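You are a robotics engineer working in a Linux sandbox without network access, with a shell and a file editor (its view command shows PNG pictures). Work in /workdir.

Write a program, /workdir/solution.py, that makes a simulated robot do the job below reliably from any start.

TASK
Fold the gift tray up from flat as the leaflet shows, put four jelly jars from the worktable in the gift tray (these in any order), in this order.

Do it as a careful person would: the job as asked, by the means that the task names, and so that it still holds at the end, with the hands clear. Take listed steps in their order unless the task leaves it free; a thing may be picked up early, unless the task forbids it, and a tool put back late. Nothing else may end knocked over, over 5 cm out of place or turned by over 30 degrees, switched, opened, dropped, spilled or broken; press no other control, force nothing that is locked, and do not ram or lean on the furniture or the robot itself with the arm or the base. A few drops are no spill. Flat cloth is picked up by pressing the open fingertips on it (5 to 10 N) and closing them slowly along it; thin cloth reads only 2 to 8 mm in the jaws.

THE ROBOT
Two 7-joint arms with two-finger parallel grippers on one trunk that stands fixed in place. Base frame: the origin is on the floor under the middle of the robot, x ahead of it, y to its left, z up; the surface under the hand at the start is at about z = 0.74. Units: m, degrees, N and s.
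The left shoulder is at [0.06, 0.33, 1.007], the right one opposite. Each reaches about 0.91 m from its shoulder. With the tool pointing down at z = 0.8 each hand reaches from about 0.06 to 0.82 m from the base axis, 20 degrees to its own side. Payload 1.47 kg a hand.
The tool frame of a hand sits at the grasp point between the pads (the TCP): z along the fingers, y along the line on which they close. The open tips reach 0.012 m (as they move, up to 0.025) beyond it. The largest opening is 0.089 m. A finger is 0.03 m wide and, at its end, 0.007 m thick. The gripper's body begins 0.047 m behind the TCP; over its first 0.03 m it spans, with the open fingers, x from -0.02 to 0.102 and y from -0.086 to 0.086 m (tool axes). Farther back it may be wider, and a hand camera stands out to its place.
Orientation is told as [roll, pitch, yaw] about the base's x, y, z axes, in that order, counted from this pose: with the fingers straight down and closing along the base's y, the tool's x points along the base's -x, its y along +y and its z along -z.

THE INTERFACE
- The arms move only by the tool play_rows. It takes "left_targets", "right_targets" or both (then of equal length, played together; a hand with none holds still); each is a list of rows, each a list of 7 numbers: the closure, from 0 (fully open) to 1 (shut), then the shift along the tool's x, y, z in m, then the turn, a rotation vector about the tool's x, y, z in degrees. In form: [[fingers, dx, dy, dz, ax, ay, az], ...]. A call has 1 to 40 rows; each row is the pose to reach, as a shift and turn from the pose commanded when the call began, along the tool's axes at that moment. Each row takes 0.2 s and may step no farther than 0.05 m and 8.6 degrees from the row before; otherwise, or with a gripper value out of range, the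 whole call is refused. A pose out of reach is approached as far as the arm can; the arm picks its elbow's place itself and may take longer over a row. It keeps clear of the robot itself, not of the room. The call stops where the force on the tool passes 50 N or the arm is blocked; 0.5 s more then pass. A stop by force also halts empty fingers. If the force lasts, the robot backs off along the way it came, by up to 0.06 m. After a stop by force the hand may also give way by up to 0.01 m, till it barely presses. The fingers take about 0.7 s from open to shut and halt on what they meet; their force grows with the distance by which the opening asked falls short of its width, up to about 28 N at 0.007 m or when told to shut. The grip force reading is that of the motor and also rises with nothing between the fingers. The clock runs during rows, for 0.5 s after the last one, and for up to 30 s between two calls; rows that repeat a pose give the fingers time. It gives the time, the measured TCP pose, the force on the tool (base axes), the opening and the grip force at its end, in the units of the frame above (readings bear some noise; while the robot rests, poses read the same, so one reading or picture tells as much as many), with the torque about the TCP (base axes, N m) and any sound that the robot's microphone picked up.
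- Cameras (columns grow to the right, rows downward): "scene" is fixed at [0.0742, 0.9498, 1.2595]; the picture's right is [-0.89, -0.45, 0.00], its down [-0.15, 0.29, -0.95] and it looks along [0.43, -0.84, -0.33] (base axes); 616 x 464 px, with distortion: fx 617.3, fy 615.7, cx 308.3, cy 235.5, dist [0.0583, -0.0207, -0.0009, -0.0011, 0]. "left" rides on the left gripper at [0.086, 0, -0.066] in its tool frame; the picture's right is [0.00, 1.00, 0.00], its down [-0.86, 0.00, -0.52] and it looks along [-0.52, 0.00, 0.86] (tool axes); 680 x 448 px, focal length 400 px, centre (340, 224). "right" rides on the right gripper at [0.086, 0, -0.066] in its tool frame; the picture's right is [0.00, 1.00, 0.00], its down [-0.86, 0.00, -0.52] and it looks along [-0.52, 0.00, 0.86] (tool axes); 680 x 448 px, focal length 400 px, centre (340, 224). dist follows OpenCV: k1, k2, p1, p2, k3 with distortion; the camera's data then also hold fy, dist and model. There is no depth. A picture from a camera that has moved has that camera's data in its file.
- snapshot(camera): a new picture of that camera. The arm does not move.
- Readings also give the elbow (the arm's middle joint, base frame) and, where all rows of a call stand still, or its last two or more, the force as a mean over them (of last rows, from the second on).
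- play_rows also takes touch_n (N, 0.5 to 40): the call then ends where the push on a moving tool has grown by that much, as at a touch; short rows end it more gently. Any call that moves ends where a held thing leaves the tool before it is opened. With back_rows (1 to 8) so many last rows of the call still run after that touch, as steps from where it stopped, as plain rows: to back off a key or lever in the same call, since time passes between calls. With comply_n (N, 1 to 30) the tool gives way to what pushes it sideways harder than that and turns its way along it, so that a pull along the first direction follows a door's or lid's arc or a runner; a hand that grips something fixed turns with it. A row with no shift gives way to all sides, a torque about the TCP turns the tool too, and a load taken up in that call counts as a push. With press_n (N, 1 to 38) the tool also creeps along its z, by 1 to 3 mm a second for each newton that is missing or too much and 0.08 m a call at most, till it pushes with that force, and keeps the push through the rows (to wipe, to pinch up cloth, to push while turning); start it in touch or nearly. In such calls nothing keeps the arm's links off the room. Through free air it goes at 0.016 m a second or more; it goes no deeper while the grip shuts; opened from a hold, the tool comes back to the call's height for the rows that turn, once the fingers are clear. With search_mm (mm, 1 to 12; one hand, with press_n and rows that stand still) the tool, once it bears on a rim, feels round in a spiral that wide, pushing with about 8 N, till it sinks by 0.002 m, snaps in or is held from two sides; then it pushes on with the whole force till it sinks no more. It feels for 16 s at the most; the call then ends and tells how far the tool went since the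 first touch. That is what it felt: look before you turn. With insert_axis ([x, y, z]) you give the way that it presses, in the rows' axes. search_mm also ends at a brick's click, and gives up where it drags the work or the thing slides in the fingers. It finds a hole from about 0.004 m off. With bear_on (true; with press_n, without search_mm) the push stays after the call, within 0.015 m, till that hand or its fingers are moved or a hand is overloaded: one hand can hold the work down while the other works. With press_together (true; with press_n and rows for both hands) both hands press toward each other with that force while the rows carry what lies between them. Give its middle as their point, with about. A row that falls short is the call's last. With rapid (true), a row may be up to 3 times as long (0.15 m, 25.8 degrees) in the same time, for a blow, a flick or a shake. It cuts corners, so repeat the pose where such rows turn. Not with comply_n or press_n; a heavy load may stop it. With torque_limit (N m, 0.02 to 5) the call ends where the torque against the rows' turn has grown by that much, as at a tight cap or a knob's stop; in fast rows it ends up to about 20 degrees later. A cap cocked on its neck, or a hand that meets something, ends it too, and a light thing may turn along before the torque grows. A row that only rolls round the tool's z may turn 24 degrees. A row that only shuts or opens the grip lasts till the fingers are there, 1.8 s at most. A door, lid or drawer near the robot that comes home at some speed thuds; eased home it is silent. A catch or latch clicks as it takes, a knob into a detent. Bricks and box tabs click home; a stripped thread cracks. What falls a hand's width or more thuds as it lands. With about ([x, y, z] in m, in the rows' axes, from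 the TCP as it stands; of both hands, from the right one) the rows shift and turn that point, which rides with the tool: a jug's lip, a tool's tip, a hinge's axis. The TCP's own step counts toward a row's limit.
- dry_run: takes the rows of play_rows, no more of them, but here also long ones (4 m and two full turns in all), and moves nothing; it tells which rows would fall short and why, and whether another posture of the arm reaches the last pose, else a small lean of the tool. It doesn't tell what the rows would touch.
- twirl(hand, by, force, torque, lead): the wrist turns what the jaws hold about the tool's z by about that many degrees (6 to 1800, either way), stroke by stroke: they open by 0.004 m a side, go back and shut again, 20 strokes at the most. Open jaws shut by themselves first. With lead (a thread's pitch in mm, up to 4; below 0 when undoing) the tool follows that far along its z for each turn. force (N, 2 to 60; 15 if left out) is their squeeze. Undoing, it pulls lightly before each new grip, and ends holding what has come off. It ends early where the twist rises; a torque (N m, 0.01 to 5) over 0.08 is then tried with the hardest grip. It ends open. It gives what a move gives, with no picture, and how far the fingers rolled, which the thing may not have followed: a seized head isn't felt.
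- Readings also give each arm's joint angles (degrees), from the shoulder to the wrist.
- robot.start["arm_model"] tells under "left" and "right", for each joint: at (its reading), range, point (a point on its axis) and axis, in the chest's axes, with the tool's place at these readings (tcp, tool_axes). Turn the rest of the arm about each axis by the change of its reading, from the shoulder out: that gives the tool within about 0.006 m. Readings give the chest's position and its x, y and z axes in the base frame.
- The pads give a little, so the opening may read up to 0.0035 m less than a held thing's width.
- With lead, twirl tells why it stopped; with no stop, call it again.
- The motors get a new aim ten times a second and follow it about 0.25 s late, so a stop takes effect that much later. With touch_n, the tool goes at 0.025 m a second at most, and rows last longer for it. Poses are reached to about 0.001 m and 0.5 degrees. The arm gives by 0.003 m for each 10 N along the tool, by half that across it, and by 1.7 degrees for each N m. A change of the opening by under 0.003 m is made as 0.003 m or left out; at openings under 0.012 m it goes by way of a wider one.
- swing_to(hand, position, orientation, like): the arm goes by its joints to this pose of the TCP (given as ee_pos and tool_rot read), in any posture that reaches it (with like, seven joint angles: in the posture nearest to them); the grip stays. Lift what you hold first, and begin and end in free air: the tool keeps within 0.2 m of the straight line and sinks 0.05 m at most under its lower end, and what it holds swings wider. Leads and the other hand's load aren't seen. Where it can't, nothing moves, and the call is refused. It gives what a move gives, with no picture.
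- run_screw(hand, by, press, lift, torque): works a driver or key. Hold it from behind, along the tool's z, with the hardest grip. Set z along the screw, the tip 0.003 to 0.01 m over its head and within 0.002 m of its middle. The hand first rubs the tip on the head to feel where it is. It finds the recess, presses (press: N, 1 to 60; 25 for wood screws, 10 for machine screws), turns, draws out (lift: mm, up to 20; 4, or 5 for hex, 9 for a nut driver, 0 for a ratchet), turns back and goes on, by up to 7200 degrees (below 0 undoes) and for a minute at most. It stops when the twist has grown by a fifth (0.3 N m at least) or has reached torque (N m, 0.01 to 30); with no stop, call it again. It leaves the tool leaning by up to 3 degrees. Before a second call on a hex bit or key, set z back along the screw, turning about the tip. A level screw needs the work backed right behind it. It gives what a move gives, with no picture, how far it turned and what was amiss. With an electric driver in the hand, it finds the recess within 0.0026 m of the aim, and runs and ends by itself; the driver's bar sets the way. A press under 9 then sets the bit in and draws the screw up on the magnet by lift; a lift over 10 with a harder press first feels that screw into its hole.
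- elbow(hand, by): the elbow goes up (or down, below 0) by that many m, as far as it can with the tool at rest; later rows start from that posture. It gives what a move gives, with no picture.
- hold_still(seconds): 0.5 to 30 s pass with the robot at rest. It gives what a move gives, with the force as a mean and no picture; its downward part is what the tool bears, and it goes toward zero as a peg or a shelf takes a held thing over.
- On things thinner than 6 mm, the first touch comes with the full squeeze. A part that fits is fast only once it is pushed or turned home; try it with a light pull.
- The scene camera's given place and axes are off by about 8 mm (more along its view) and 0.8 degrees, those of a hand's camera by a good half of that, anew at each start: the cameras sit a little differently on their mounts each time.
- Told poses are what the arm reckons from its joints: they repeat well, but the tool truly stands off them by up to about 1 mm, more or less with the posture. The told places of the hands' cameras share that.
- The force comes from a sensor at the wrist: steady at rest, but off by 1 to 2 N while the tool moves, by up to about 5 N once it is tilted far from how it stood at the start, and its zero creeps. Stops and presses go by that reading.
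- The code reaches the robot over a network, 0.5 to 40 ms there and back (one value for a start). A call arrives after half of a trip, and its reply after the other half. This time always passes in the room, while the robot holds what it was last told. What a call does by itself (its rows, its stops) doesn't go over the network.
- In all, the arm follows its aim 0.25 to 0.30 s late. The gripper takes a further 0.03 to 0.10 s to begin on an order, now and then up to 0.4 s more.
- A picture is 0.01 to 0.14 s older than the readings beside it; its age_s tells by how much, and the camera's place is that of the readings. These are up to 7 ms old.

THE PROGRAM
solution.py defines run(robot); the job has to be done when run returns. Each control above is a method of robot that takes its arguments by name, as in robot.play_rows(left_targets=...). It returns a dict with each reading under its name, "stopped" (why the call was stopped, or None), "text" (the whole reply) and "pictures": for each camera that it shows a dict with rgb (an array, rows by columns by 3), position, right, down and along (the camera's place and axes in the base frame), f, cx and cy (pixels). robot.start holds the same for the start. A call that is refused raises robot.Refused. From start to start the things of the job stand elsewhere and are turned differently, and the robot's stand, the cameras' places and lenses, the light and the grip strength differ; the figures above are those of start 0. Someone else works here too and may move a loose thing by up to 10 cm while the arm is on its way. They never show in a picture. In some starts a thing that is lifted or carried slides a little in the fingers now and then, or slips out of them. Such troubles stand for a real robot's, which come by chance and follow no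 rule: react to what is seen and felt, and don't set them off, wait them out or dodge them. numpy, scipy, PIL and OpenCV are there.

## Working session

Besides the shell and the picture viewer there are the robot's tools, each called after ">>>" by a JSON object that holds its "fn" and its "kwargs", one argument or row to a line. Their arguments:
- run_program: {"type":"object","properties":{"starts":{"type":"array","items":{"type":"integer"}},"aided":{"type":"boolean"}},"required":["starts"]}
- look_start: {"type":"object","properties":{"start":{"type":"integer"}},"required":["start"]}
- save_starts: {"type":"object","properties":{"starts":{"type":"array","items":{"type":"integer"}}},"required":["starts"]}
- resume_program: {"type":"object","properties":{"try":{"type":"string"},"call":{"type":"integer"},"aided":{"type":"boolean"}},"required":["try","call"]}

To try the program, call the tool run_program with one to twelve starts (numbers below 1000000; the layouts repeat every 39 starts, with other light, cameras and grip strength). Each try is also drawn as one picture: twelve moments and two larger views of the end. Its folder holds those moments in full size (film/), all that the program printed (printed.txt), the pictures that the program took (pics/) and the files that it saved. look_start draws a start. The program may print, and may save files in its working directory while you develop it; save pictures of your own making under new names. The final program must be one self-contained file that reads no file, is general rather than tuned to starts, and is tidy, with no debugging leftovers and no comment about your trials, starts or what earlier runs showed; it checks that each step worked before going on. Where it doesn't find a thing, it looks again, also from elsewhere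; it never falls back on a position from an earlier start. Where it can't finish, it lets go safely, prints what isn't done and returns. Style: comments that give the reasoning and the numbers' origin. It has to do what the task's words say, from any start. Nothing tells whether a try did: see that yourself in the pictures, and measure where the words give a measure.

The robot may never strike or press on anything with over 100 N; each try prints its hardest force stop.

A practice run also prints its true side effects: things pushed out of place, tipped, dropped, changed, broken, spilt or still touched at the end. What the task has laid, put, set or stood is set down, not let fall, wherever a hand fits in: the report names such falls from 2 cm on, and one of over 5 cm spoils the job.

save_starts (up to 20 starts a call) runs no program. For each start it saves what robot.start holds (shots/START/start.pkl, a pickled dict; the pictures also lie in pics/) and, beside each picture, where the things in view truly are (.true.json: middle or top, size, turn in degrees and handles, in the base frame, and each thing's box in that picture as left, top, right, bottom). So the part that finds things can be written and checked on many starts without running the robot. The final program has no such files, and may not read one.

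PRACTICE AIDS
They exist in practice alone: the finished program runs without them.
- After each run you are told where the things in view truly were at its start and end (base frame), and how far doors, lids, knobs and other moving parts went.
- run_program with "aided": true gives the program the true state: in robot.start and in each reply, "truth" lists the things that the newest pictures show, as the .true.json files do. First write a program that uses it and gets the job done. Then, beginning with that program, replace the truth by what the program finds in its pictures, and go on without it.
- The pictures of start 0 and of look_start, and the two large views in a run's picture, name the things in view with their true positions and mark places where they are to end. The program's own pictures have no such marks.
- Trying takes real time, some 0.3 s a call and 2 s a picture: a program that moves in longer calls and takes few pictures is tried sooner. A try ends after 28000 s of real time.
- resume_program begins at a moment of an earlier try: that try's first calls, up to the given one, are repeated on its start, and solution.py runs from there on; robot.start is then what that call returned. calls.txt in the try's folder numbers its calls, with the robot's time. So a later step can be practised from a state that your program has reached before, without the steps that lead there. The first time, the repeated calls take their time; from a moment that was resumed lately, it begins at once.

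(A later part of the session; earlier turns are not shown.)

>>> {"fn": "run_program", "kwargs": {
  "starts": [2022,2023,2062,2037,2026,2009,2006,2008,2012,2032,74,77],
  "aided": true
}}

```text
start 2022: the program ran to its end; ended at 931 s after 380 calls; force stops 0; side effects: none; picture: runs/046_start2022/film.png
truly, at the start (base frame, m): gift tray middle [0.639, 0.189, 0.741], turned -105.0 degrees; jelly jar middle [0.832, -0.042, 0.768], turned -123.0 degrees; gift tray inside top [0.643, 0.188, 0.743], turned -105.0 degrees; jelly jar middle [0.867, 0.164, 0.768], turned -115.0 degrees; jelly jar middle [0.869, 0.238, 0.768], turned -96.0 degrees; jelly jar middle [0.881, 0.073, 0.768], turned -92.0 degrees; gift tray left front ear middle [0.586, 0.343, 0.741], turned to 0.0 degrees (shut 90.0, open 0.0); gift tray front wall middle [0.549, 0.213, 0.741], turned to 0.0 degrees (shut 90.0, open 0.0); gift tray right inner wall middle [0.587, 0.001, 0.741], turned to 0.0 degrees (shut 90.0, open 0.0); gift tray right wall top middle [0.595, 0.03, 0.741], turned to 0.0 degrees (shut 90.0, open 0.0); gift tray left outer wall middle [0.675, 0.319, 0.741], turned to 0.0 degrees (shut 90.0, open 0.0); gift tray right front ear middle [0.515, 0.083, 0.741], turned to 0.0 degrees (shut 90.0, open 0.0); gift tray left wall top middle [0.683, 0.348, 0.741], turned to 0.0 degrees (shut 90.0, open 0.0); gift tray right outer wall middle [0.603, 0.058, 0.741], turned to 0.0 degrees (shut 90.0, open 0.0); gift tray left inner wall middle [0.691, 0.376, 0.741], turned to 0.0 degrees (shut 90.0, open 0.0); gift tray right back ear middle [0.692, 0.035, 0.741], turned to 0.0 degrees (shut 90.0, open 0.0)
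truly, at the end (base frame, m): gift tray middle [0.573, 0.011, 0.741], turned -90.0 degrees; jelly jar middle [0.604, 0.055, 0.771], turned -108.0 degrees; gift tray inside top [0.577, 0.011, 0.743], turned -90.0 degrees; jelly jar middle [0.605, -0.032, 0.771], turned -111.0 degrees; jelly jar middle [0.554, 0.054, 0.771], turned -91.0 degrees; jelly jar middle [0.554, -0.032, 0.771], turned -78.0 degrees; gift tray left wall top middle [0.573, 0.116, 0.794], turned to 93.0 degrees (shut 90.0, open 0.0); gift tray right wall top middle [0.573, -0.094, 0.794], turned to 93.3 degrees (shut 90.0, open 0.0); gift tray left outer wall middle [0.573, 0.12, 0.768], turned to 89.5 degrees (shut 90.0, open 0.0); gift tray right outer wall middle [0.573, -0.097, 0.768], turned to 89.5 degrees (shut 90.0, open 0.0); gift tray left inner wall middle [0.573, 0.113, 0.768], turned to 86.3 degrees (shut 90.0, open 0.0); gift tray right inner wall middle [0.573, -0.09, 0.768], turned to 86.0 degrees (shut 90.0, open 0.0); gift tray left back ear middle [0.61, 0.116, 0.767], turned to 89.6 degrees (shut 90.0, open 0.0); gift tray right back ear middle [0.61, -0.094, 0.767], turned to 89.6 degrees (shut 90.0, open 0.0); chew tower leaflet middle [0.781, -0.37, 0.873], turned 90.0 degrees; gift tray front wall middle [0.506, 0.011, 0.768], turned to 89.4 degrees (shut 90.0, open 0.0)
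truly, parts that move: gift tray left front ear turns from 90 (shut) to 0 (open) degrees: 0 at the start, -65.4 to 151.2 on the way, 89.6 at the end; gift tray front wall turns from 90 (shut) to 0 (open) degrees: 0 at the start, 0 to 156.7 on the way, 89.4 at the end; gift tray right inner wall turns from 90 (shut) to 0 (open) degrees: 0 at the start, 0 to 108.4 on the way, 86 at the end; gift tray right wall top turns from 90 (shut) to 0 (open) degrees: 0 at the start, 0 to 98.6 on the way, 93.3 at the end; gift tray left outer wall turns from 90 (shut) to 0 (open) degrees: 0 at the start, 0 to 90.5 on the way, 89.5 at the end; gift tray right front ear turns from 90 (shut) to 0 (open) degrees: 0 at the start, -65.4 to 147.7 on the way, 89.6 at the end; gift tray left wall top turns from 90 (shut) to 0 (open) degrees: 0 at the start, 0 to 98.6 on the way, 93 at the end; gift tray right outer wall turns from 90 (shut) to 0 (open) degrees: 0 at the start, 0 to 90.5 on the way, 89.5 at the end
END 380 calls; odd: []

start 2023: the program ran to its end; ended at 999 s after 410 calls; force stops 0; side effects: none; picture: runs/046_start2023/film.png
truly, at the start (base frame, m): gift tray middle [0.524, -0.144, 0.741], turned -114.0 degrees; jelly jar middle [0.727, 0.03, 0.768], turned -76.0 degrees; gift tray inside top [0.528, -0.146, 0.743], turned -114.0 degrees; jelly jar middle [0.735, -0.135, 0.768], turned -99.0 degrees; jelly jar middle [0.731, -0.041, 0.768], turned -121.0 degrees; jelly jar middle [0.7, -0.207, 0.768], turned -126.0 degrees; gift tray left front ear middle [0.495, 0.016, 0.741], turned to 0.0 degrees (shut 90.0, open 0.0); gift tray right inner wall middle [0.446, -0.322, 0.741], turned to 0.0 degrees (shut 90.0, open 0.0); gift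 tray right wall top middle [0.458, -0.295, 0.741], turned to 0.0 degrees (shut 90.0, open 0.0); gift tray right outer wall middle [0.47, -0.268, 0.741], turned to 0.0 degrees (shut 90.0, open 0.0); gift tray left inner wall middle [0.603, 0.033, 0.741], turned to 0.0 degrees (shut 90.0, open 0.0); gift tray left wall top middle [0.591, 0.007, 0.741], turned to 0.0 degrees (shut 90.0, open 0.0); gift tray right front ear middle [0.386, -0.23, 0.741], turned to 0.0 degrees (shut 90.0, open 0.0); gift tray left outer wall middle [0.579, -0.021, 0.741], turned to 0.0 degrees (shut 90.0, open 0.0); gift tray right back ear middle [0.554, -0.304, 0.741], turned to 0.0 degrees (shut 90.0, open 0.0); gift tray front wall middle [0.439, -0.106, 0.741], turned to 0.0 degrees (shut 90.0, open 0.0)
truly, at the end (base frame, m): gift tray middle [0.474, 0.008, 0.741], turned -90.0 degrees; jelly jar middle [0.506, 0.05, 0.771], turned -76.0 degrees; gift tray inside top [0.478, 0.008, 0.743], turned -90.0 degrees; jelly jar middle [0.505, -0.035, 0.771], turned -117.0 degrees; jelly jar middle [0.455, 0.05, 0.771], turned -84.0 degrees; jelly jar middle [0.455, -0.034, 0.771], turned -111.0 degrees; gift tray right wall top middle [0.474, -0.098, 0.794], turned to 93.8 degrees (shut 90.0, open 0.0); gift tray left wall top middle [0.474, 0.113, 0.794], turned to 92.5 degrees (shut 90.0, open 0.0); gift tray right front ear middle [0.437, -0.097, 0.767], turned to 89.6 degrees (shut 90.0, open 0.0); gift tray left front ear middle [0.437, 0.113, 0.767], turned to 89.6 degrees (shut 90.0, open 0.0); gift tray right outer wall middle [0.474, -0.101, 0.768], turned to 89.5 degrees (shut 90.0, open 0.0); gift tray left outer wall middle [0.474, 0.116, 0.768], turned to 89.5 degrees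 (shut 90.0, open 0.0); gift tray right inner wall middle [0.474, -0.094, 0.768], turned to 85.4 degrees (shut 90.0, open 0.0); gift tray left inner wall middle [0.474, 0.109, 0.768], turned to 86.7 degrees (shut 90.0, open 0.0); gift tray left back ear middle [0.511, 0.113, 0.767], turned to 89.6 degrees (shut 90.0, open 0.0); gift tray front wall middle [0.407, 0.008, 0.768], turned to 89.4 degrees (shut 90.0, open 0.0)
truly, parts that move: gift tray left front ear turns from 90 (shut) to 0 (open) degrees: 0 at the start, -63.3 to 150.1 on the way, 89.6 at the end; gift tray right inner wall turns from 90 (shut) to 0 (open) degrees: 0 at the start, 0 to 100.6 on the way, 85.4 at the end; gift tray right wall top turns from 90 (shut) to 0 (open) degrees: 0 at the start, 0 to 98.7 on the way, 93.8 at the end; gift tray right outer wall turns from 90 (shut) to 0 (open) degrees: 0 at the start, 0 to 90.5 on the way, 89.5 at the end; gift tray left inner wall turns from 90 (shut) to 0 (open) degrees: 0 at the start, 0 to 108.9 on the way, 86.7 at the end; gift tray left wall top turns from 90 (shut) to 0 (open) degrees: 0 at the start, 0 to 98.8 on the way, 92.5 at the end; gift tray right front ear turns from 90 (shut) to 0 (open) degrees: 0 at the start, -63.3 to 149.3 on the way, 89.6 at the end; gift tray left outer wall turns from 90 (shut) to 0 (open) degrees: 0 at the start, 0 to 90.5 on the way, 89.5 at the end
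END 410 calls; odd: []

start 2062: the program ran to its end; ended at 950 s after 386 calls; force stops 0; side effects: none; picture: runs/046_start2062/film.png
truly, at the start (base frame, m): gift tray middle [0.524, -0.144, 0.741], turned -114.0 degrees; jelly jar middle [0.727, 0.031, 0.768], turned -76.0 degrees; gift tray inside top [0.528, -0.146, 0.743], turned -114.0 degrees; jelly jar middle [0.735, -0.135, 0.768], turned -99.0 degrees; jelly jar middle [0.731, -0.041, 0.768], turned -121.0 degrees; jelly jar middle [0.7, -0.207, 0.768], turned -126.0 degrees; gift tray right inner wall middle [0.446, -0.322, 0.741], turned to 0.0 degrees (shut 90.0, open 0.0); gift tray right wall top middle [0.458, -0.295, 0.741], turned to 0.0 degrees (shut 90.0, open 0.0); gift tray right back ear middle [0.554, -0.304, 0.741], turned to 0.0 degrees (shut 90.0, open 0.0); gift tray right outer wall middle [0.47, -0.267, 0.741], turned to 0.0 degrees (shut 90.0, open 0.0); gift tray right front ear middle [0.386, -0.23, 0.741], turned to 0.0 degrees (shut 90.0, open 0.0); gift tray left front ear middle [0.495, 0.016, 0.741], turned to 0.0 degrees (shut 90.0, open 0.0); chew tower leaflet middle [0.681, -0.57, 0.873], turned 90.0 degrees; gift tray back wall middle [0.61, -0.182, 0.741], turned to 0.0 degrees (shut 90.0, open 0.0); gift tray left inner wall middle [0.603, 0.034, 0.741], turned to 0.0 degrees (shut 90.0, open 0.0); gift tray left wall top middle [0.591, 0.007, 0.741], turned to 0.0 degrees (shut 90.0, open 0.0)
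truly, at the end (base frame, m): gift tray middle [0.477, 0.011, 0.741], turned -90.0 degrees; jelly jar middle [0.509, 0.054, 0.771], turned -101.0 degrees; gift tray inside top [0.481, 0.011, 0.743], turned -90.0 degrees; jelly jar middle [0.509, -0.032, 0.771], turned -76.0 degrees; jelly jar middle [0.458, 0.053, 0.771], turned -116.0 degrees; jelly jar middle [0.457, -0.032, 0.771], turned -84.0 degrees; gift tray left wall top middle [0.477, 0.116, 0.794], turned to 93.3 degrees (shut 90.0, open 0.0); gift tray right wall top middle [0.477, -0.094, 0.794], turned to 92.9 degrees (shut 90.0, open 0.0); gift tray left outer wall middle [0.477, 0.12, 0.768], turned to 89.5 degrees (shut 90.0, open 0.0); gift tray right outer wall middle [0.477, -0.097, 0.768], turned to 89.5 degrees (shut 90.0, open 0.0); gift tray left inner wall middle [0.477, 0.113, 0.768], turned to 85.9 degrees (shut 90.0, open 0.0); gift tray right inner wall middle [0.477, -0.09, 0.768], turned to 86.3 degrees (shut 90.0, open 0.0); gift tray left back ear middle [0.514, 0.116, 0.767], turned to 89.6 degrees (shut 90.0, open 0.0); gift tray right back ear middle [0.514, -0.094, 0.767], turned to 89.6 degrees (shut 90.0, open 0.0); gift tray front wall middle [0.41, 0.011, 0.768], turned to 89.4 degrees (shut 90.0, open 0.0); gift tray back wall middle [0.544, 0.011, 0.768], turned to 89.4 degrees (shut 90.0, open 0.0)
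truly, parts that move: gift tray right inner wall turns from 90 (shut) to 0 (open) degrees: 0 at the start, 0 to 109.3 on the way, 86.3 at the end; gift tray right wall top turns from 90 (shut) to 0 (open) degrees: 0 at the start, 0 to 98.5 on the way, 92.9 at the end; gift tray right back ear turns from 90 (shut) to 0 (open) degrees: 0 at the start, -75.3 to 146.2 on the way, 89.6 at the end; gift tray right outer wall turns from 90 (shut) to 0 (open) degrees: 0 at the start, 0 to 90.5 on the way, 89.5 at the end; gift tray right front ear turns from 90 (shut) to 0 (open) degrees: 0 at the start, -63.6 to 146.5 on the way, 89.6 at the end; gift tray left front ear turns from 90 (shut) to 0 (open) degrees: 0 at the start, -63.6 to 152.2 on the way, 89.6 at the end; gift tray back wall turns from 90 (shut) to 0 (open) degrees: 0 at the start, 0 to 159.8 on the way, 89.4 at the end; gift tray left inner wall turns from 90 (shut) to 0 (open) degrees: 0 at the start, 0 to 108.3 on the way, 85.9 at the end
END 386 calls; odd: []

start 2037: the program ran to its end; ended at 33 s after 31 calls; force stops 0; side effects: none; picture: runs/046_start2037/film.png
truly, at the start (base frame, m): gift tray middle [0.609, -0.072, 0.741], turned 72.0 degrees; jelly jar middle [0.775, 0.102, 0.768], turned -65.0 degrees; gift tray inside top [0.605, -0.071, 0.743], turned 72.0 degrees; jelly jar middle [0.768, -0.074, 0.768], turned -75.0 degrees; jelly jar middle [0.778, -0.005, 0.768], turned -78.0 degrees; jelly jar middle [0.796, -0.202, 0.768], turned -92.0 degrees; gift tray left back ear middle [0.48, -0.172, 0.741], turned to 0.0 degrees (shut 90.0, open 0.0); gift tray right back ear middle [0.563, 0.084, 0.741], turned to 0.0 degrees (shut 90.0, open 0.0); gift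 tray left wall top middle [0.558, -0.229, 0.741], turned to 0.0 degrees (shut 90.0, open 0.0); gift tray left inner wall middle [0.549, -0.257, 0.741], turned to 0.0 degrees (shut 90.0, open 0.0); gift tray left outer wall middle [0.567, -0.201, 0.741], turned to 0.0 degrees (shut 90.0, open 0.0); gift tray back wall middle [0.52, -0.044, 0.741], turned to 0.0 degrees (shut 90.0, open 0.0); gift tray right wall top middle [0.659, 0.085, 0.741], turned to 0.0 degrees (shut 90.0, open 0.0); gift tray right inner wall middle [0.668, 0.113, 0.741], turned to 0.0 degrees (shut 90.0, open 0.0); gift tray right outer wall middle [0.65, 0.056, 0.741], turned to 0.0 degrees (shut 90.0, open 0.0); gift tray left front ear middle [0.655, -0.228, 0.741], turned to 0.0 degrees (shut 90.0, open 0.0)
truly, at the end (base frame, m): gift tray middle [0.609, -0.072, 0.741], turned 72.0 degrees; jelly jar middle [0.775, 0.102, 0.768], turned -65.0 degrees; gift tray inside top [0.605, -0.071, 0.743], turned 72.0 degrees; jelly jar middle [0.768, -0.074, 0.768], turned -75.0 degrees; jelly jar middle [0.778, -0.005, 0.768], turned -78.0 degrees; jelly jar middle [0.796, -0.202, 0.768], turned -92.0 degrees; gift tray left inner wall middle [0.549, -0.257, 0.741], turned to 0.0 degrees (shut 90.0, open 0.0); gift tray left wall top middle [0.558, -0.229, 0.741], turned to 0.0 degrees (shut 90.0, open 0.0); gift tray left back ear middle [0.48, -0.172, 0.741], turned to 0.0 degrees (shut 90.0, open 0.0); gift tray left outer wall middle [0.567, -0.201, 0.741], turned to 0.0 degrees (shut 90.0, open 0.0); gift tray left front ear middle [0.655, -0.228, 0.741], turned to 0.0 degrees (shut 90.0, open 0.0); gift tray right back ear middle [0.563, 0.084, 0.741], turned to 0.0 degrees (shut 90.0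, open 0.0); gift tray back wall middle [0.52, -0.044, 0.741], turned to 0.0 degrees (shut 90.0, open 0.0); gift tray right inner wall middle [0.668, 0.113, 0.741], turned to 0.0 degrees (shut 90.0, open 0.0); gift tray right wall top middle [0.659, 0.085, 0.741], turned to 0.0 degrees (shut 90.0, open 0.0); gift tray front wall middle [0.697, -0.101, 0.741], turned to 0.0 degrees (shut 90.0, open 0.0)
truly, parts that move: gift tray left back ear turns from 90 (shut) to 0 (open) degrees: 0 at the start, 0 to 0 on the way, 0 at the end; gift tray right back ear turns from 90 (shut) to 0 (open) degrees: 0 at the start, 0 to 0 on the way, 0 at the end; gift tray left wall top turns from 90 (shut) to 0 (open) degrees: 0 at the start, 0 to 0 on the way, 0 at the end; gift tray left inner wall turns from 90 (shut) to 0 (open) degrees: 0 at the start, 0 to 0 on the way, 0 at the end; gift tray left outer wall turns from 90 (shut) to 0 (open) degrees: 0 at the start, 0 to 0 on the way, 0 at the end; gift tray back wall turns from 90 (shut) to 0 (open) degrees: 0 at the start, 0 to 0 on the way, 0 at the end; gift tray right wall top turns from 90 (shut) to 0 (open) degrees: 0 at the start, 0 to 0 on the way, 0 at the end; gift tray right inner wall turns from 90 (shut) to 0 (open) degrees: 0 at the start, 0 to 0 on the way, 0 at the end
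Stopped: the tray is not to be made out. Not done: bring the blank to the edge; fold the long walls up; fold the ears in; roll the ends over and lock them; slide the tray back; put the jars in. Jars in the tray: 0 of 4.
END 31 calls; odd: []

start 2026: the program ran to its end; ended at 947 s after 390 calls; force stops 0; side effects: none; picture: runs/046_start2026/film.png
truly, at the start (base frame, m): gift tray middle [0.544, 0.013, 0.741], turned -110.0 degrees; jelly jar middle [0.739, 0.175, 0.768], turned -95.0 degrees; gift tray inside top [0.548, 0.012, 0.743], turned -110.0 degrees; jelly jar middle [0.734, 0.055, 0.768], turned -114.0 degrees; jelly jar middle [0.736, -0.11, 0.768], turned -92.0 degrees; jelly jar middle [0.73, -0.033, 0.768], turned -91.0 degrees; gift tray right wall top middle [0.489, -0.142, 0.741], turned to 0.0 degrees (shut 90.0, open 0.0); gift tray right inner wall middle [0.479, -0.17, 0.741], turned to 0.0 degrees (shut 90.0, open 0.0); gift tray right outer wall middle [0.499, -0.114, 0.741], turned to 0.0 degrees (shut 90.0, open 0.0); gift tray right front ear middle [0.412, -0.083, 0.741], turned to 0.0 degrees (shut 90.0, open 0.0); gift tray right back ear middle [0.585, -0.144, 0.741], turned to 0.0 degrees (shut 90.0, open 0.0); gift tray front wall middle [0.456, 0.044, 0.741], turned to 0.0 degrees (shut 90.0, open 0.0); gift tray left front ear middle [0.502, 0.171, 0.741], turned to 0.0 degrees (shut 90.0, open 0.0); gift tray back wall middle [0.632, -0.018, 0.741], turned to 0.0 degrees (shut 90.0, open 0.0); gift tray left outer wall middle [0.589, 0.141, 0.741], turned to 0.0 degrees (shut 90.0, open 0.0); gift tray left wall top middle [0.599, 0.169, 0.741], turned to 0.0 degrees (shut 90.0, open 0.0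)
truly, at the end (base frame, m): gift tray middle [0.473, 0.011, 0.741], turned -91.0 degrees; jelly jar middle [0.506, 0.053, 0.771], turned -87.0 degrees; gift tray inside top [0.477, 0.011, 0.743], turned -91.0 degrees; jelly jar middle [0.505, -0.033, 0.771], turned -110.0 degrees; jelly jar middle [0.457, 0.053, 0.771], turned -88.0 degrees; jelly jar middle [0.453, -0.032, 0.771], turned -91.0 degrees; gift tray left wall top middle [0.475, 0.116, 0.794], turned to 92.6 degrees (shut 90.0, open 0.0); gift tray right wall top middle [0.472, -0.094, 0.794], turned to 92.6 degrees (shut 90.0, open 0.0); gift tray left front ear middle [0.437, 0.117, 0.767], turned to 89.6 degrees (shut 90.0, open 0.0); gift tray right front ear middle [0.435, -0.093, 0.767], turned to 89.6 degrees (shut 90.0, open 0.0); gift tray left outer wall middle [0.475, 0.12, 0.768], turned to 89.5 degrees (shut 90.0, open 0.0); gift tray right outer wall middle [0.472, -0.097, 0.768], turned to 89.5 degrees (shut 90.0, open 0.0); gift tray left inner wall middle [0.475, 0.113, 0.768], turned to 86.7 degrees (shut 90.0, open 0.0); gift tray right inner wall middle [0.472, -0.09, 0.768], turned to 86.7 degrees (shut 90.0, open 0.0); gift tray left back ear middle [0.512, 0.116, 0.767], turned to 89.6 degrees (shut 90.0, open 0.0); gift tray right back ear middle [0.509, -0.094, 0.767], turned to 89.6 degrees (shut 90.0, open 0.0)
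truly, parts that move: gift tray right wall top turns from 90 (shut) to 0 (open) degrees: 0 at the start, 0 to 98.6 on the way, 92.6 at the end; gift tray right inner wall turns from 90 (shut) to 0 (open) degrees: 0 at the start, 0 to 108.6 on the way, 86.7 at the end; gift tray right outer wall turns from 90 (shut) to 0 (open) degrees: 0 at the start, 0 to 90.5 on the way, 89.5 at the end; gift tray right front ear turns from 90 (shut) to 0 (open) degrees: 0 at the start, -62.4 to 147.7 on the way, 89.6 at the end; gift tray right back ear turns from 90 (shut) to 0 (open) degrees: 0 at the start, -76.3 to 145.8 on the way, 89.6 at the end; gift tray front wall turns from 90 (shut) to 0 (open) degrees: 0 at the start, 0 to 155.8 on the way, 89.4 at the end; gift tray left front ear turns from 90 (shut) to 0 (open) degrees: 0 at the start, -62.4 to 151.4 on the way, 89.6 at the end; gift tray back wall turns from 90 (shut) to 0 (open) degrees: 0 at the start, 0 to 160.2 on the way, 89.4 at the end
END 390 calls; odd: []

start 2009: the program ran to its end; ended at 924 s after 376 calls; force stops 0; side effects: none; picture: runs/046_start2009/film.png
truly, at the start (base frame, m): gift tray middle [0.518, -0.012, 0.741], turned 75.0 degrees; jelly jar middle [0.751, 0.034, 0.768], turned -82.0 degrees; gift tray inside top [0.514, -0.011, 0.743], turned 75.0 degrees; jelly jar middle [0.779, 0.118, 0.768], turned -47.0 degrees; jelly jar middle [0.779, -0.042, 0.768], turned -94.0 degrees; jelly jar middle [0.752, -0.105, 0.768], turned -97.0 degrees; gift tray right back ear middle [0.465, 0.142, 0.741], turned to 0.0 degrees (shut 90.0, open 0.0); gift tray right outer wall middle [0.553, 0.118, 0.741], turned to 0.0 degrees (shut 90.0, open 0.0); gift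 tray right wall top middle [0.561, 0.147, 0.741], turned to 0.0 degrees (shut 90.0, open 0.0); gift tray right inner wall middle [0.569, 0.175, 0.741], turned to 0.0 degrees (shut 90.0, open 0.0); gift tray back wall middle [0.428, 0.012, 0.741], turned to 0.0 degrees (shut 90.0, open 0.0); gift tray left inner wall middle [0.466, -0.2, 0.741], turned to 0.0 degrees (shut 90.0, open 0.0); gift tray left wall top middle [0.474, -0.171, 0.741], turned to 0.0 degrees (shut 90.0, open 0.0); gift tray right front ear middle [0.642, 0.093, 0.741], turned to 0.0 degrees (shut 90.0, open 0.0); gift tray left back ear middle [0.394, -0.118, 0.741], turned to 0.0 degrees (shut 90.0, open 0.0); gift tray left outer wall middle [0.482, -0.143, 0.741], turned to 0.0 degrees (shut 90.0, open 0.0)
truly, at the end (base frame, m): gift tray middle [0.473, 0.01, 0.741], turned 90.0 degrees; jelly jar middle [0.506, 0.052, 0.771], turned -77.0 degrees; gift tray inside top [0.469, 0.01, 0.743], turned 90.0 degrees; jelly jar middle [0.505, -0.031, 0.771], turned -72.0 degrees; jelly jar middle [0.455, 0.052, 0.771], turned -43.0 degrees; jelly jar middle [0.453, -0.033, 0.771], turned -84.0 degrees; gift tray left wall top middle [0.473, -0.095, 0.794], turned to 93.4 degrees (shut 90.0, open 0.0); gift tray right wall top middle [0.474, 0.115, 0.794], turned to 92.9 degrees (shut 90.0, open 0.0); gift tray left outer wall middle [0.473, -0.099, 0.768], turned to 89.5 degrees (shut 90.0, open 0.0); gift tray right outer wall middle [0.474, 0.118, 0.768], turned to 89.5 degrees (shut 90.0, open 0.0); gift tray left inner wall middle [0.473, -0.092, 0.768], turned to 85.8 degrees (shut 90.0, open 0.0); gift tray right inner wall middle [0.474, 0.111, 0.768], turned to 86.3 degrees (shut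 90.0, open 0.0); gift tray left front ear middle [0.51, -0.095, 0.767], turned to 89.6 degrees (shut 90.0, open 0.0); gift tray right front ear middle [0.511, 0.115, 0.767], turned to 89.6 degrees (shut 90.0, open 0.0); chew tower leaflet middle [0.681, -0.47, 0.873], turned 90.0 degrees; gift tray back wall middle [0.407, 0.01, 0.768], turned to 89.4 degrees (shut 90.0, open 0.0)
truly, parts that move: gift tray right back ear turns from 90 (shut) to 0 (open) degrees: 0 at the start, -57.6 to 150.1 on the way, 89.6 at the end; gift tray right outer wall turns from 90 (shut) to 0 (open) degrees: 0 at the start, 0 to 90.5 on the way, 89.5 at the end; gift tray right wall top turns from 90 (shut) to 0 (open) degrees: 0 at the start, 0 to 98.6 on the way, 92.9 at the end; gift tray right inner wall turns from 90 (shut) to 0 (open) degrees: 0 at the start, 0 to 109.5 on the way, 86.3 at the end; gift tray back wall turns from 90 (shut) to 0 (open) degrees: 0 at the start, 0 to 154.3 on the way, 89.4 at the end; gift tray left inner wall turns from 90 (shut) to 0 (open) degrees: 0 at the start, 0 to 106.6 on the way, 85.8 at the end; gift tray left wall top turns from 90 (shut) to 0 (open) degrees: 0 at the start, 0 to 99.2 on the way, 93.4 at the end; gift tray right front ear turns from 90 (shut) to 0 (open) degrees: 0 at the start, -71.9 to 149.3 on the way, 89.6 at the end
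END 376 calls; odd: []

start 2006: the program ran to its end; ended at 920 s after 375 calls; force stops 0; side effects: none; picture: runs/046_start2006/film.png
truly, at the start (base frame, m): gift tray middle [0.603, 0.168, 0.741], turned -116.0 degrees; jelly jar middle [0.817, 0.084, 0.768], turned -90.0 degrees; gift tray inside top [0.607, 0.166, 0.743], turned -116.0 degrees; jelly jar middle [0.802, 0.231, 0.768], turned -69.0 degrees; jelly jar middle [0.81, -0.022, 0.768], turned -118.0 degrees; jelly jar middle [0.822, 0.151, 0.768], turned -77.0 degrees; gift tray right inner wall middle [0.519, -0.007, 0.741], turned to 0.0 degrees (shut 90.0, open 0.0); gift tray right wall top middle [0.531, 0.02, 0.741], turned to 0.0 degrees (shut 90.0, open 0.0); gift tray right outer wall middle [0.544, 0.046, 0.741], turned to 0.0 degrees (shut 90.0, open 0.0); gift tray right back ear middle [0.627, 0.007, 0.741], turned to 0.0 degrees (shut 90.0, open 0.0); gift tray right front ear middle [0.462, 0.087, 0.741], turned to 0.0 degrees (shut 90.0, open 0.0); gift tray front wall middle [0.519, 0.209, 0.741], turned to 0.0 degrees (shut 90.0, open 0.0); gift tray left front ear middle [0.579, 0.329, 0.741], turned to 0.0 degrees (shut 90.0, open 0.0); chew tower leaflet middle [0.731, -0.37, 0.873], turned 90.0 degrees; gift tray back wall middle [0.687, 0.127, 0.741], turned to 0.0 degrees (shut 90.0, open 0.0)
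truly, at the end (base frame, m): gift tray middle [0.523, 0.012, 0.741], turned -90.0 degrees; jelly jar middle [0.555, 0.053, 0.771], turned -64.0 degrees; gift tray inside top [0.527, 0.012, 0.743], turned -90.0 degrees; jelly jar middle [0.555, -0.033, 0.771], turned -108.0 degrees; jelly jar middle [0.504, 0.053, 0.771], turned -85.0 degrees; jelly jar middle [0.503, -0.032, 0.771], turned -73.0 degrees; gift tray left wall top middle [0.523, 0.117, 0.794], turned to 93.1 degrees (shut 90.0, open 0.0); gift tray right wall top middle [0.524, -0.094, 0.794], turned to 93.5 degrees (shut 90.0, open 0.0); gift tray left front ear middle [0.486, 0.117, 0.767], turned to 89.6 degrees (shut 90.0, open 0.0); gift tray left outer wall middle [0.523, 0.12, 0.768], turned to 89.5 degrees (shut 90.0, open 0.0); gift tray right outer wall middle [0.524, -0.097, 0.768], turned to 89.5 degrees (shut 90.0, open 0.0); gift tray left inner wall middle [0.523, 0.113, 0.768], turned to 86.1 degrees (shut 90.0, open 0.0); gift tray right inner wall middle [0.524, -0.09, 0.768], turned to 85.7 degrees (shut 90.0, open 0.0); gift tray left back ear middle [0.56, 0.117, 0.767], turned to 89.6 degrees (shut 90.0, open 0.0); gift tray right back ear middle [0.561, -0.093, 0.767], turned to 89.6 degrees (shut 90.0, open 0.0); chew tower leaflet middle [0.731, -0.37, 0.873], turned 90.0 degrees
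truly, parts that move: gift tray right inner wall turns from 90 (shut) to 0 (open) degrees: 0 at the start, 0 to 109 on the way, 85.7 at the end; gift tray right wall top turns from 90 (shut) to 0 (open) degrees: 0 at the start, 0 to 98.6 on the way, 93.5 at the end; gift tray right outer wall turns from 90 (shut) to 0 (open) degrees: 0 at the start, 0 to 90.5 on the way, 89.5 at the end; gift tray right back ear turns from 90 (shut) to 0 (open) degrees: 0 at the start, -68.3 to 147.2 on the way, 89.6 at the end; gift tray right front ear turns from 90 (shut) to 0 (open) degrees: 0 at the start, -68.3 to 145.7 on the way, 89.6 at the end; gift tray front wall turns from 90 (shut) to 0 (open) degrees: 0 at the start, 0 to 157.6 on the way, 89.6 at the end; gift tray left front ear turns from 90 (shut) to 0 (open) degrees: 0 at the start, -68.3 to 149.8 on the way, 89.6 at the end; gift tray back wall turns from 90 (shut) to 0 (open) degrees: 0 at the start, 0 to 157.6 on the way, 89.4 at the end
END 375 calls; odd: []

start 2008: the program ran to its end; ended at 954 s after 384 calls; force stops 0; side effects: none; picture: runs/046_start2008/film.png
truly, at the start (base frame, m): gift tray middle [0.519, -0.031, 0.741], turned 118.0 degrees; jelly jar middle [0.715, 0.002, 0.768], turned -73.0 degrees; gift tray inside top [0.516, -0.032, 0.743], turned 118.0 degrees; jelly jar middle [0.758, 0.109, 0.768], turned -102.0 degrees; jelly jar middle [0.759, -0.075, 0.768], turned -89.0 degrees; jelly jar middle [0.743, -0.151, 0.768], turned -136.0 degrees; gift tray right inner wall middle [0.429, 0.141, 0.741], turned to 0.0 degrees (shut 90.0, open 0.0); gift tray right wall top middle [0.442, 0.115, 0.741], turned to 0.0 degrees (shut 90.0, open 0.0); gift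 tray left back ear middle [0.501, -0.192, 0.741], turned to 0.0 degrees (shut 90.0, open 0.0); gift tray right outer wall middle [0.456, 0.089, 0.741], turned to 0.0 degrees (shut 90.0, open 0.0); gift tray right front ear middle [0.538, 0.131, 0.741], turned to 0.0 degrees (shut 90.0, open 0.0); gift tray back wall middle [0.437, -0.074, 0.741], turned to 0.0 degrees (shut 90.0, open 0.0); gift tray right back ear middle [0.375, 0.046, 0.741], turned to 0.0 degrees (shut 90.0, open 0.0); gift tray left outer wall middle [0.582, -0.15, 0.741], turned to 0.0 degrees (shut 90.0, open 0.0); gift tray left wall top middle [0.596, -0.176, 0.741], turned to 0.0 degrees (shut 90.0, open 0.0); gift tray left inner wall middle [0.61, -0.202, 0.741], turned to 0.0 degrees (shut 90.0, open 0.0)
truly, at the end (base frame, m): gift tray middle [0.472, 0.011, 0.741], turned 90.0 degrees; jelly jar middle [0.506, 0.052, 0.771], turned -69.0 degrees; gift tray inside top [0.468, 0.011, 0.743], turned 90.0 degrees; jelly jar middle [0.503, -0.03, 0.771], turned -111.0 degrees; jelly jar middle [0.453, 0.053, 0.771], turned -98.0 degrees; jelly jar middle [0.451, -0.032, 0.771], turned -80.0 degrees; gift tray right wall top middle [0.473, 0.116, 0.794], turned to 93.1 degrees (shut 90.0, open 0.0); gift tray left wall top middle [0.471, -0.094, 0.794], turned to 94.0 degrees (shut 90.0, open 0.0); gift tray left back ear middle [0.434, -0.094, 0.767], turned to 89.6 degrees (shut 90.0, open 0.0); gift tray right outer wall middle [0.473, 0.12, 0.768], turned to 89.5 degrees (shut 90.0, open 0.0); gift tray left outer wall middle [0.471, -0.097, 0.768], turned to 89.5 degrees (shut 90.0, open 0.0); gift tray right inner wall middle [0.473, 0.113, 0.768], turned to 86.1 degrees (shut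 90.0, open 0.0); gift tray left inner wall middle [0.471, -0.09, 0.768], turned to 85.2 degrees (shut 90.0, open 0.0); gift tray right front ear middle [0.51, 0.116, 0.767], turned to 89.6 degrees (shut 90.0, open 0.0); gift tray left front ear middle [0.508, -0.094, 0.767], turned to 89.6 degrees (shut 90.0, open 0.0); gift tray back wall middle [0.405, 0.012, 0.768], turned to 89.4 degrees (shut 90.0, open 0.0)
truly, parts that move: gift tray right inner wall turns from 90 (shut) to 0 (open) degrees: 0 at the start, 0 to 109.1 on the way, 86.1 at the end; gift tray right wall top turns from 90 (shut) to 0 (open) degrees: 0 at the start, 0 to 98.6 on the way, 93.1 at the end; gift tray left back ear turns from 90 (shut) to 0 (open) degrees: 0 at the start, -66.9 to 145.5 on the way, 89.6 at the end; gift tray right outer wall turns from 90 (shut) to 0 (open) degrees: 0 at the start, 0 to 90.5 on the way, 89.5 at the end; gift tray right front ear turns from 90 (shut) to 0 (open) degrees: 0 at the start, -66.9 to 151.6 on the way, 89.6 at the end; gift tray back wall turns from 90 (shut) to 0 (open) degrees: 0 at the start, 0 to 157.2 on the way, 89.4 at the end; gift tray right back ear turns from 90 (shut) to 0 (open) degrees: 0 at the start, -66.9 to 150.6 on the way, 89.6 at the end; gift tray left outer wall turns from 90 (shut) to 0 (open) degrees: 0 at the start, 0 to 90.5 on the way, 89.5 at the end
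END 384 calls; odd: []

start 2012: the program ran to its end; ended at 948 s after 386 calls; force stops 0; side effects: none; picture: runs/046_start2012/film.png
truly, at the start (base frame, m): gift tray middle [0.518, -0.026, 0.741], turned -68.0 degrees; jelly jar middle [0.758, 0.108, 0.768], turned -97.0 degrees; gift tray inside top [0.522, -0.025, 0.743], turned -68.0 degrees; jelly jar middle [0.734, 0.004, 0.768], turned -116.0 degrees; jelly jar middle [0.743, -0.168, 0.768], turned -73.0 degrees; jelly jar middle [0.755, -0.088, 0.768], turned -110.0 degrees; gift tray right inner wall middle [0.591, -0.206, 0.741], turned to 0.0 degrees (shut 90.0, open 0.0); gift tray right wall top middle [0.58, -0.179, 0.741], turned to 0.0 degrees (shut 90.0, open 0.0); gift tray right outer wall middle [0.568, -0.151, 0.741], turned to 0.0 degrees (shut 90.0, open 0.0); gift tray right front ear middle [0.483, -0.185, 0.741], turned to 0.0 degrees (shut 90.0, open 0.0); gift tray left inner wall middle [0.445, 0.154, 0.741], turned to 0.0 degrees (shut 90.0, open 0.0); gift tray right back ear middle [0.653, -0.116, 0.741], turned to 0.0 degrees (shut 90.0, open 0.0); gift tray left wall top middle [0.456, 0.127, 0.741], turned to 0.0 degrees (shut 90.0, open 0.0); gift tray left outer wall middle [0.467, 0.099, 0.741], turned to 0.0 degrees (shut 90.0, open 0.0); chew tower leaflet middle [0.681, -0.52, 0.873], turned 90.0 degrees; gift tray left front ear middle [0.382, 0.064, 0.741], turned to 0.0 degrees (shut 90.0, open 0.0)
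truly, at the end (base frame, m): gift tray middle [0.472, 0.01, 0.741], turned -89.0 degrees; jelly jar middle [0.504, 0.053, 0.771], turned -111.0 degrees; gift tray inside top [0.476, 0.01, 0.743], turned -89.0 degrees; jelly jar middle [0.505, -0.031, 0.771], turned -46.0 degrees; jelly jar middle [0.453, 0.053, 0.771], turned -104.0 degrees; jelly jar middle [0.453, -0.032, 0.771], turned -92.0 degrees; gift tray left wall top middle [0.471, 0.115, 0.794], turned to 92.8 degrees (shut 90.0, open 0.0); gift tray right wall top middle [0.474, -0.095, 0.794], turned to 94.0 degrees (shut 90.0, open 0.0); gift tray left front ear middle [0.434, 0.115, 0.767], turned to 89.6 degrees (shut 90.0, open 0.0); gift tray left outer wall middle [0.471, 0.119, 0.768], turned to 89.5 degrees (shut 90.0, open 0.0); gift tray right outer wall middle [0.474, -0.098, 0.768], turned to 89.5 degrees (shut 90.0, open 0.0); gift tray left inner wall middle [0.471, 0.112, 0.768], turned to 86.4 degrees (shut 90.0, open 0.0); gift tray right inner wall middle [0.474, -0.091, 0.768], turned to 85.2 degrees (shut 90.0, open 0.0); gift tray left back ear middle [0.508, 0.116, 0.767], turned to 89.6 degrees (shut 90.0, open 0.0); gift tray right back ear middle [0.511, -0.095, 0.767], turned to 89.6 degrees (shut 90.0, open 0.0); gift tray front wall middle [0.406, 0.009, 0.768], turned to 89.5 degrees (shut 90.0, open 0.0)
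truly, parts that move: gift tray right inner wall turns from 90 (shut) to 0 (open) degrees: 0 at the start, 0 to 98.7 on the way, 85.2 at the end; gift tray right wall top turns from 90 (shut) to 0 (open) degrees: 0 at the start, 0 to 99.2 on the way, 94 at the end; gift tray right outer wall turns from 90 (shut) to 0 (open) degrees: 0 at the start, 0 to 90.5 on the way, 89.5 at the end; gift tray right front ear turns from 90 (shut) to 0 (open) degrees: 0 at the start, -63.7 to 149.3 on the way, 89.6 at the end; gift tray left inner wall turns from 90 (shut) to 0 (open) degrees: 0 at the start, 0 to 107.8 on the way, 86.4 at the end; gift tray right back ear turns from 90 (shut) to 0 (open) degrees: 0 at the start, -75.7 to 148.1 on the way, 89.6 at the end; gift tray left wall top turns from 90 (shut) to 0 (open) degrees: 0 at the start, 0 to 98.5 on the way, 92.8 at the end; gift tray left outer wall turns from 90 (shut) to 0 (open) degrees: 0 at the start, 0 to 90.5 on the way, 89.5 at the end
END 386 calls; odd: ['284 roll_end r [] ']

start 2032: the program ran to its end; ended at 941 s after 391 calls; force stops 0; side effects: none; picture: runs/046_start2032/film.png
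truly, at the start (base frame, m): gift tray middle [0.566, -0.028, 0.741], turned 63.0 degrees; jelly jar middle [0.741, 0.193, 0.768], turned -63.0 degrees; gift tray inside top [0.563, -0.026, 0.743], turned 63.0 degrees; jelly jar middle [0.806, 0.017, 0.768], turned -86.0 degrees; jelly jar middle [0.743, -0.112, 0.768], turned -71.0 degrees; jelly jar middle [0.785, 0.087, 0.768], turned -118.0 degrees; gift tray right inner wall middle [0.655, 0.145, 0.741], turned to 0.0 degrees (shut 90.0, open 0.0); gift tray right back ear middle [0.546, 0.134, 0.741], turned to 0.0 degrees (shut 90.0, open 0.0); gift tray right wall top middle [0.642, 0.119, 0.741], turned to 0.0 degrees (shut 90.0, open 0.0); gift tray right outer wall middle [0.628, 0.092, 0.741], turned to 0.0 degrees (shut 90.0, open 0.0); gift tray right front ear middle [0.709, 0.05, 0.741], turned to 0.0 degrees (shut 90.0, open 0.0); gift tray left inner wall middle [0.477, -0.201, 0.741], turned to 0.0 degrees (shut 90.0, open 0.0); gift tray left wall top middle [0.491, -0.175, 0.741], turned to 0.0 degrees (shut 90.0, open 0.0); gift tray left back ear middle [0.423, -0.105, 0.741], turned to 0.0 degrees (shut 90.0, open 0.0); gift tray left outer wall middle [0.504, -0.148, 0.741], turned to 0.0 degrees (shut 90.0, open 0.0); gift tray back wall middle [0.483, 0.015, 0.741], turned to 0.0 degrees (shut 90.0, open 0.0)
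truly, at the end (base frame, m): gift tray middle [0.524, 0.012, 0.741], turned 90.0 degrees; jelly jar middle [0.555, 0.053, 0.771], turned -46.0 degrees; gift tray inside top [0.52, 0.012, 0.743], turned 90.0 degrees; jelly jar middle [0.556, -0.032, 0.771], turned -133.0 degrees; jelly jar middle [0.504, 0.053, 0.771], turned -63.0 degrees; jelly jar middle [0.504, -0.03, 0.771], turned -82.0 degrees; gift tray right wall top middle [0.524, 0.117, 0.794], turned to 93.6 degrees (shut 90.0, open 0.0); gift tray left wall top middle [0.524, -0.093, 0.794], turned to 92.6 degrees (shut 90.0, open 0.0); gift tray right outer wall middle [0.524, 0.121, 0.768], turned to 89.5 degrees (shut 90.0, open 0.0); gift tray left outer wall middle [0.524, -0.097, 0.768], turned to 89.5 degrees (shut 90.0, open 0.0); gift tray right inner wall middle [0.524, 0.113, 0.768], turned to 85.7 degrees (shut 90.0, open 0.0); gift tray left inner wall middle [0.524, -0.089, 0.768], turned to 86.6 degrees (shut 90.0, open 0.0); gift tray right front ear middle [0.561, 0.117, 0.767], turned to 89.6 degrees (shut 90.0, open 0.0); gift tray left front ear middle [0.561, -0.093, 0.767], turned to 89.6 degrees (shut 90.0, open 0.0); chew tower leaflet middle [0.731, -0.42, 0.873], turned 90.0 degrees; gift tray back wall middle [0.457, 0.012, 0.768], turned to 89.8 degrees (shut 90.0, open 0.0)
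truly, parts that move: gift tray right inner wall turns from 90 (shut) to 0 (open) degrees: 0 at the start, 0 to 108.5 on the way, 85.7 at the end; gift tray right back ear turns from 90 (shut) to 0 (open) degrees: 0 at the start, -68.3 to 150.6 on the way, 89.6 at the end; gift tray right wall top turns from 90 (shut) to 0 (open) degrees: 0 at the start, 0 to 98.9 on the way, 93.6 at the end; gift tray right outer wall turns from 90 (shut) to 0 (open) degrees: 0 at the start, 0 to 90.5 on the way, 89.5 at the end; gift tray right front ear turns from 90 (shut) to 0 (open) degrees: 0 at the start, -70.6 to 150.6 on the way, 89.6 at the end; gift tray left inner wall turns from 90 (shut) to 0 (open) degrees: 0 at the start, 0 to 108.8 on the way, 86.6 at the end; gift tray left wall top turns from 90 (shut) to 0 (open) degrees: 0 at the start, 0 to 98.7 on the way, 92.6 at the end; gift tray left back ear turns from 90 (shut) to 0 (open) degrees: 0 at the start, -68.3 to 144.9 on the way, 89.6 at the end
END 391 calls; odd: ['300 slide l [] in ']

start 74: the program ran to its end; ended at 887 s after 358 calls; force stops 0; side effects: none; picture: runs/046_start74/film.png
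truly, at the start (base frame, m): gift tray middle [0.518, 0.005, 0.741], turned -90.0 degrees; jelly jar middle [0.74, 0.135, 0.768], turned -109.0 degrees; gift tray inside top [0.522, 0.005, 0.743], turned -90.0 degrees; jelly jar middle [0.766, -0.102, 0.768], turned -84.0 degrees; jelly jar middle [0.744, 0.025, 0.768], turned -103.0 degrees; jelly jar middle [0.721, 0.224, 0.768], turned -46.0 degrees; gift tray right front ear middle [0.425, -0.129, 0.741], turned to 0.0 degrees (shut 90.0, open 0.0); gift tray right wall top middle [0.516, -0.16, 0.741], turned to 0.0 degrees (shut 90.0, open 0.0); gift tray right inner wall middle [0.516, -0.19, 0.741], turned to 0.0 degrees (shut 90.0, open 0.0); gift tray right outer wall middle [0.517, -0.13, 0.741], turned to 0.0 degrees (shut 90.0, open 0.0); gift tray left front ear middle [0.427, 0.14, 0.741], turned to 0.0 degrees (shut 90.0, open 0.0); gift tray left wall top middle [0.519, 0.17, 0.741], turned to 0.0 degrees (shut 90.0, open 0.0); gift tray left outer wall middle [0.519, 0.14, 0.741], turned to 0.0 degrees (shut 90.0, open 0.0); gift tray left inner wall middle [0.519, 0.199, 0.741], turned to 0.0 degrees (shut 90.0, open 0.0); gift tray front wall middle [0.424, 0.005, 0.741], turned to 0.0 degrees (shut 90.0, open 0.0); gift tray right back ear middle [0.608, -0.13, 0.741], turned to 0.0 degrees (shut 90.0, open 0.0)
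truly, at the end (base frame, m): gift tray middle [0.475, 0.009, 0.741], turned -90.0 degrees; jelly jar middle [0.508, 0.053, 0.771], turned -42.0 degrees; gift tray inside top [0.479, 0.009, 0.743], turned -90.0 degrees; jelly jar middle [0.507, -0.032, 0.771], turned -103.0 degrees; jelly jar middle [0.457, 0.052, 0.771], turned -99.0 degrees; jelly jar middle [0.455, -0.033, 0.771], turned -60.0 degrees; gift tray right wall top middle [0.475, -0.096, 0.794], turned to 93.2 degrees (shut 90.0, open 0.0); gift tray left wall top middle [0.476, 0.115, 0.794], turned to 92.6 degrees (shut 90.0, open 0.0); gift tray left front ear middle [0.439, 0.115, 0.767], turned to 89.6 degrees (shut 90.0, open 0.0); gift tray right outer wall middle [0.475, -0.099, 0.768], turned to 89.5 degrees (shut 90.0, open 0.0); gift tray left outer wall middle [0.476, 0.118, 0.768], turned to 89.5 degrees (shut 90.0, open 0.0); gift tray right inner wall middle [0.475, -0.092, 0.768], turned to 86.1 degrees (shut 90.0, open 0.0); gift tray left inner wall middle [0.476, 0.111, 0.768], turned to 86.6 degrees (shut 90.0, open 0.0); gift tray left back ear middle [0.513, 0.114, 0.767], turned to 89.6 degrees (shut 90.0, open 0.0); chew tower leaflet middle [0.681, -0.42, 0.873], turned 90.0 degrees; gift tray front wall middle [0.408, 0.01, 0.768], turned to 89.4 degrees (shut 90.0, open 0.0)
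truly, parts that move: gift tray right front ear turns from 90 (shut) to 0 (open) degrees: 0 at the start, -63.9 to 149.1 on the way, 89.6 at the end; gift tray right wall top turns from 90 (shut) to 0 (open) degrees: 0 at the start, 0 to 98.8 on the way, 93.2 at the end; gift tray right inner wall turns from 90 (shut) to 0 (open) degrees: 0 at the start, 0 to 107.7 on the way, 86.1 at the end; gift tray right outer wall turns from 90 (shut) to 0 (open) degrees: 0 at the start, 0 to 90.5 on the way, 89.5 at the end; gift tray left front ear turns from 90 (shut) to 0 (open) degrees: 0 at the start, -63.9 to 150.9 on the way, 89.6 at the end; gift tray left wall top turns from 90 (shut) to 0 (open) degrees: 0 at the start, 0 to 98.5 on the way, 92.6 at the end; gift tray left outer wall turns from 90 (shut) to 0 (open) degrees: 0 at the start, 0 to 90.5 on the way, 89.5 at the end; gift tray left inner wall turns from 90 (shut) to 0 (open) degrees: 0 at the start, 0 to 109.8 on the way, 86.6 at the end
END 358 calls; odd: []

start 77: the program ran to its end; ended at 941 s after 390 calls; force stops 0; side effects: none; picture: runs/046_start77/film.png
truly, at the start (base frame, m): gift tray middle [0.536, -0.009, 0.741], turned 103.0 degrees; jelly jar middle [0.694, -0.016, 0.768], turned -95.0 degrees; gift tray inside top [0.532, -0.01, 0.743], turned 103.0 degrees; jelly jar middle [0.719, -0.095, 0.768], turned -83.0 degrees; jelly jar middle [0.726, 0.071, 0.768], turned -46.0 degrees; jelly jar middle [0.734, -0.169, 0.768], turned -82.0 degrees; gift tray left back ear middle [0.477, -0.161, 0.741], turned to 0.0 degrees (shut 90.0, open 0.0); gift tray right inner wall middle [0.492, 0.18, 0.741], turned to 0.0 degrees (shut 90.0, open 0.0); gift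 tray left wall top middle [0.573, -0.169, 0.741], turned to 0.0 degrees (shut 90.0, open 0.0); gift tray left outer wall middle [0.567, -0.14, 0.741], turned to 0.0 degrees (shut 90.0, open 0.0); gift tray right wall top middle [0.498, 0.152, 0.741], turned to 0.0 degrees (shut 90.0, open 0.0); gift tray left inner wall middle [0.58, -0.198, 0.741], turned to 0.0 degrees (shut 90.0, open 0.0); gift tray right back ear middle [0.416, 0.101, 0.741], turned to 0.0 degrees (shut 90.0, open 0.0); gift tray back wall middle [0.445, -0.03, 0.741], turned to 0.0 degrees (shut 90.0, open 0.0); gift tray right outer wall middle [0.505, 0.123, 0.741], turned to 0.0 degrees (shut 90.0, open 0.0); gift tray right front ear middle [0.595, 0.143, 0.741], turned to 0.0 degrees (shut 90.0, open 0.0)
truly, at the end (base frame, m): gift tray middle [0.474, 0.01, 0.741], turned 90.0 degrees; jelly jar middle [0.505, 0.051, 0.771], turned -91.0 degrees; gift tray inside top [0.47, 0.01, 0.743], turned 90.0 degrees; jelly jar middle [0.505, -0.033, 0.771], turned -84.0 degrees; jelly jar middle [0.455, 0.052, 0.771], turned -23.0 degrees; jelly jar middle [0.454, -0.032, 0.771], turned -57.0 degrees; gift tray right wall top middle [0.474, 0.115, 0.794], turned to 92.9 degrees (shut 90.0, open 0.0); gift tray left wall top middle [0.473, -0.095, 0.794], turned to 92.9 degrees (shut 90.0, open 0.0); gift tray right back ear middle [0.437, 0.115, 0.767], turned to 89.6 degrees (shut 90.0, open 0.0); gift tray left back ear middle [0.436, -0.095, 0.767], turned to 89.6 degrees (shut 90.0, open 0.0); gift tray right outer wall middle [0.474, 0.119, 0.768], turned to 89.5 degrees (shut 90.0, open 0.0); gift tray left outer wall middle [0.473, -0.098, 0.768], turned to 89.5 degrees (shut 90.0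, open 0.0); gift tray right inner wall middle [0.474, 0.112, 0.768], turned to 86.3 degrees (shut 90.0, open 0.0); gift tray left inner wall middle [0.473, -0.091, 0.768], turned to 86.3 degrees (shut 90.0, open 0.0); gift tray back wall middle [0.407, 0.01, 0.768], turned to 89.4 degrees (shut 90.0, open 0.0); gift tray front wall middle [0.54, 0.01, 0.768], turned to 89.8 degrees (shut 90.0, open 0.0)
truly, parts that move: gift tray left back ear turns from 90 (shut) to 0 (open) degrees: 0 at the start, -64.8 to 146.7 on the way, 89.6 at the end; gift tray right inner wall turns from 90 (shut) to 0 (open) degrees: 0 at the start, 0 to 108.3 on the way, 86.3 at the end; gift tray left wall top turns from 90 (shut) to 0 (open) degrees: 0 at the start, 0 to 98.6 on the way, 92.9 at the end; gift tray left outer wall turns from 90 (shut) to 0 (open) degrees: 0 at the start, 0 to 90.5 on the way, 89.5 at the end; gift tray right wall top turns from 90 (shut) to 0 (open) degrees: 0 at the start, 0 to 99.2 on the way, 92.9 at the end; gift tray left inner wall turns from 90 (shut) to 0 (open) degrees: 0 at the start, 0 to 109.6 on the way, 86.3 at the end; gift tray right back ear turns from 90 (shut) to 0 (open) degrees: 0 at the start, -64.8 to 149.5 on the way, 89.6 at the end; gift tray back wall turns from 90 (shut) to 0 (open) degrees: 0 at the start, 0 to 156.5 on the way, 89.4 at the end
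END 390 calls; odd: []
```

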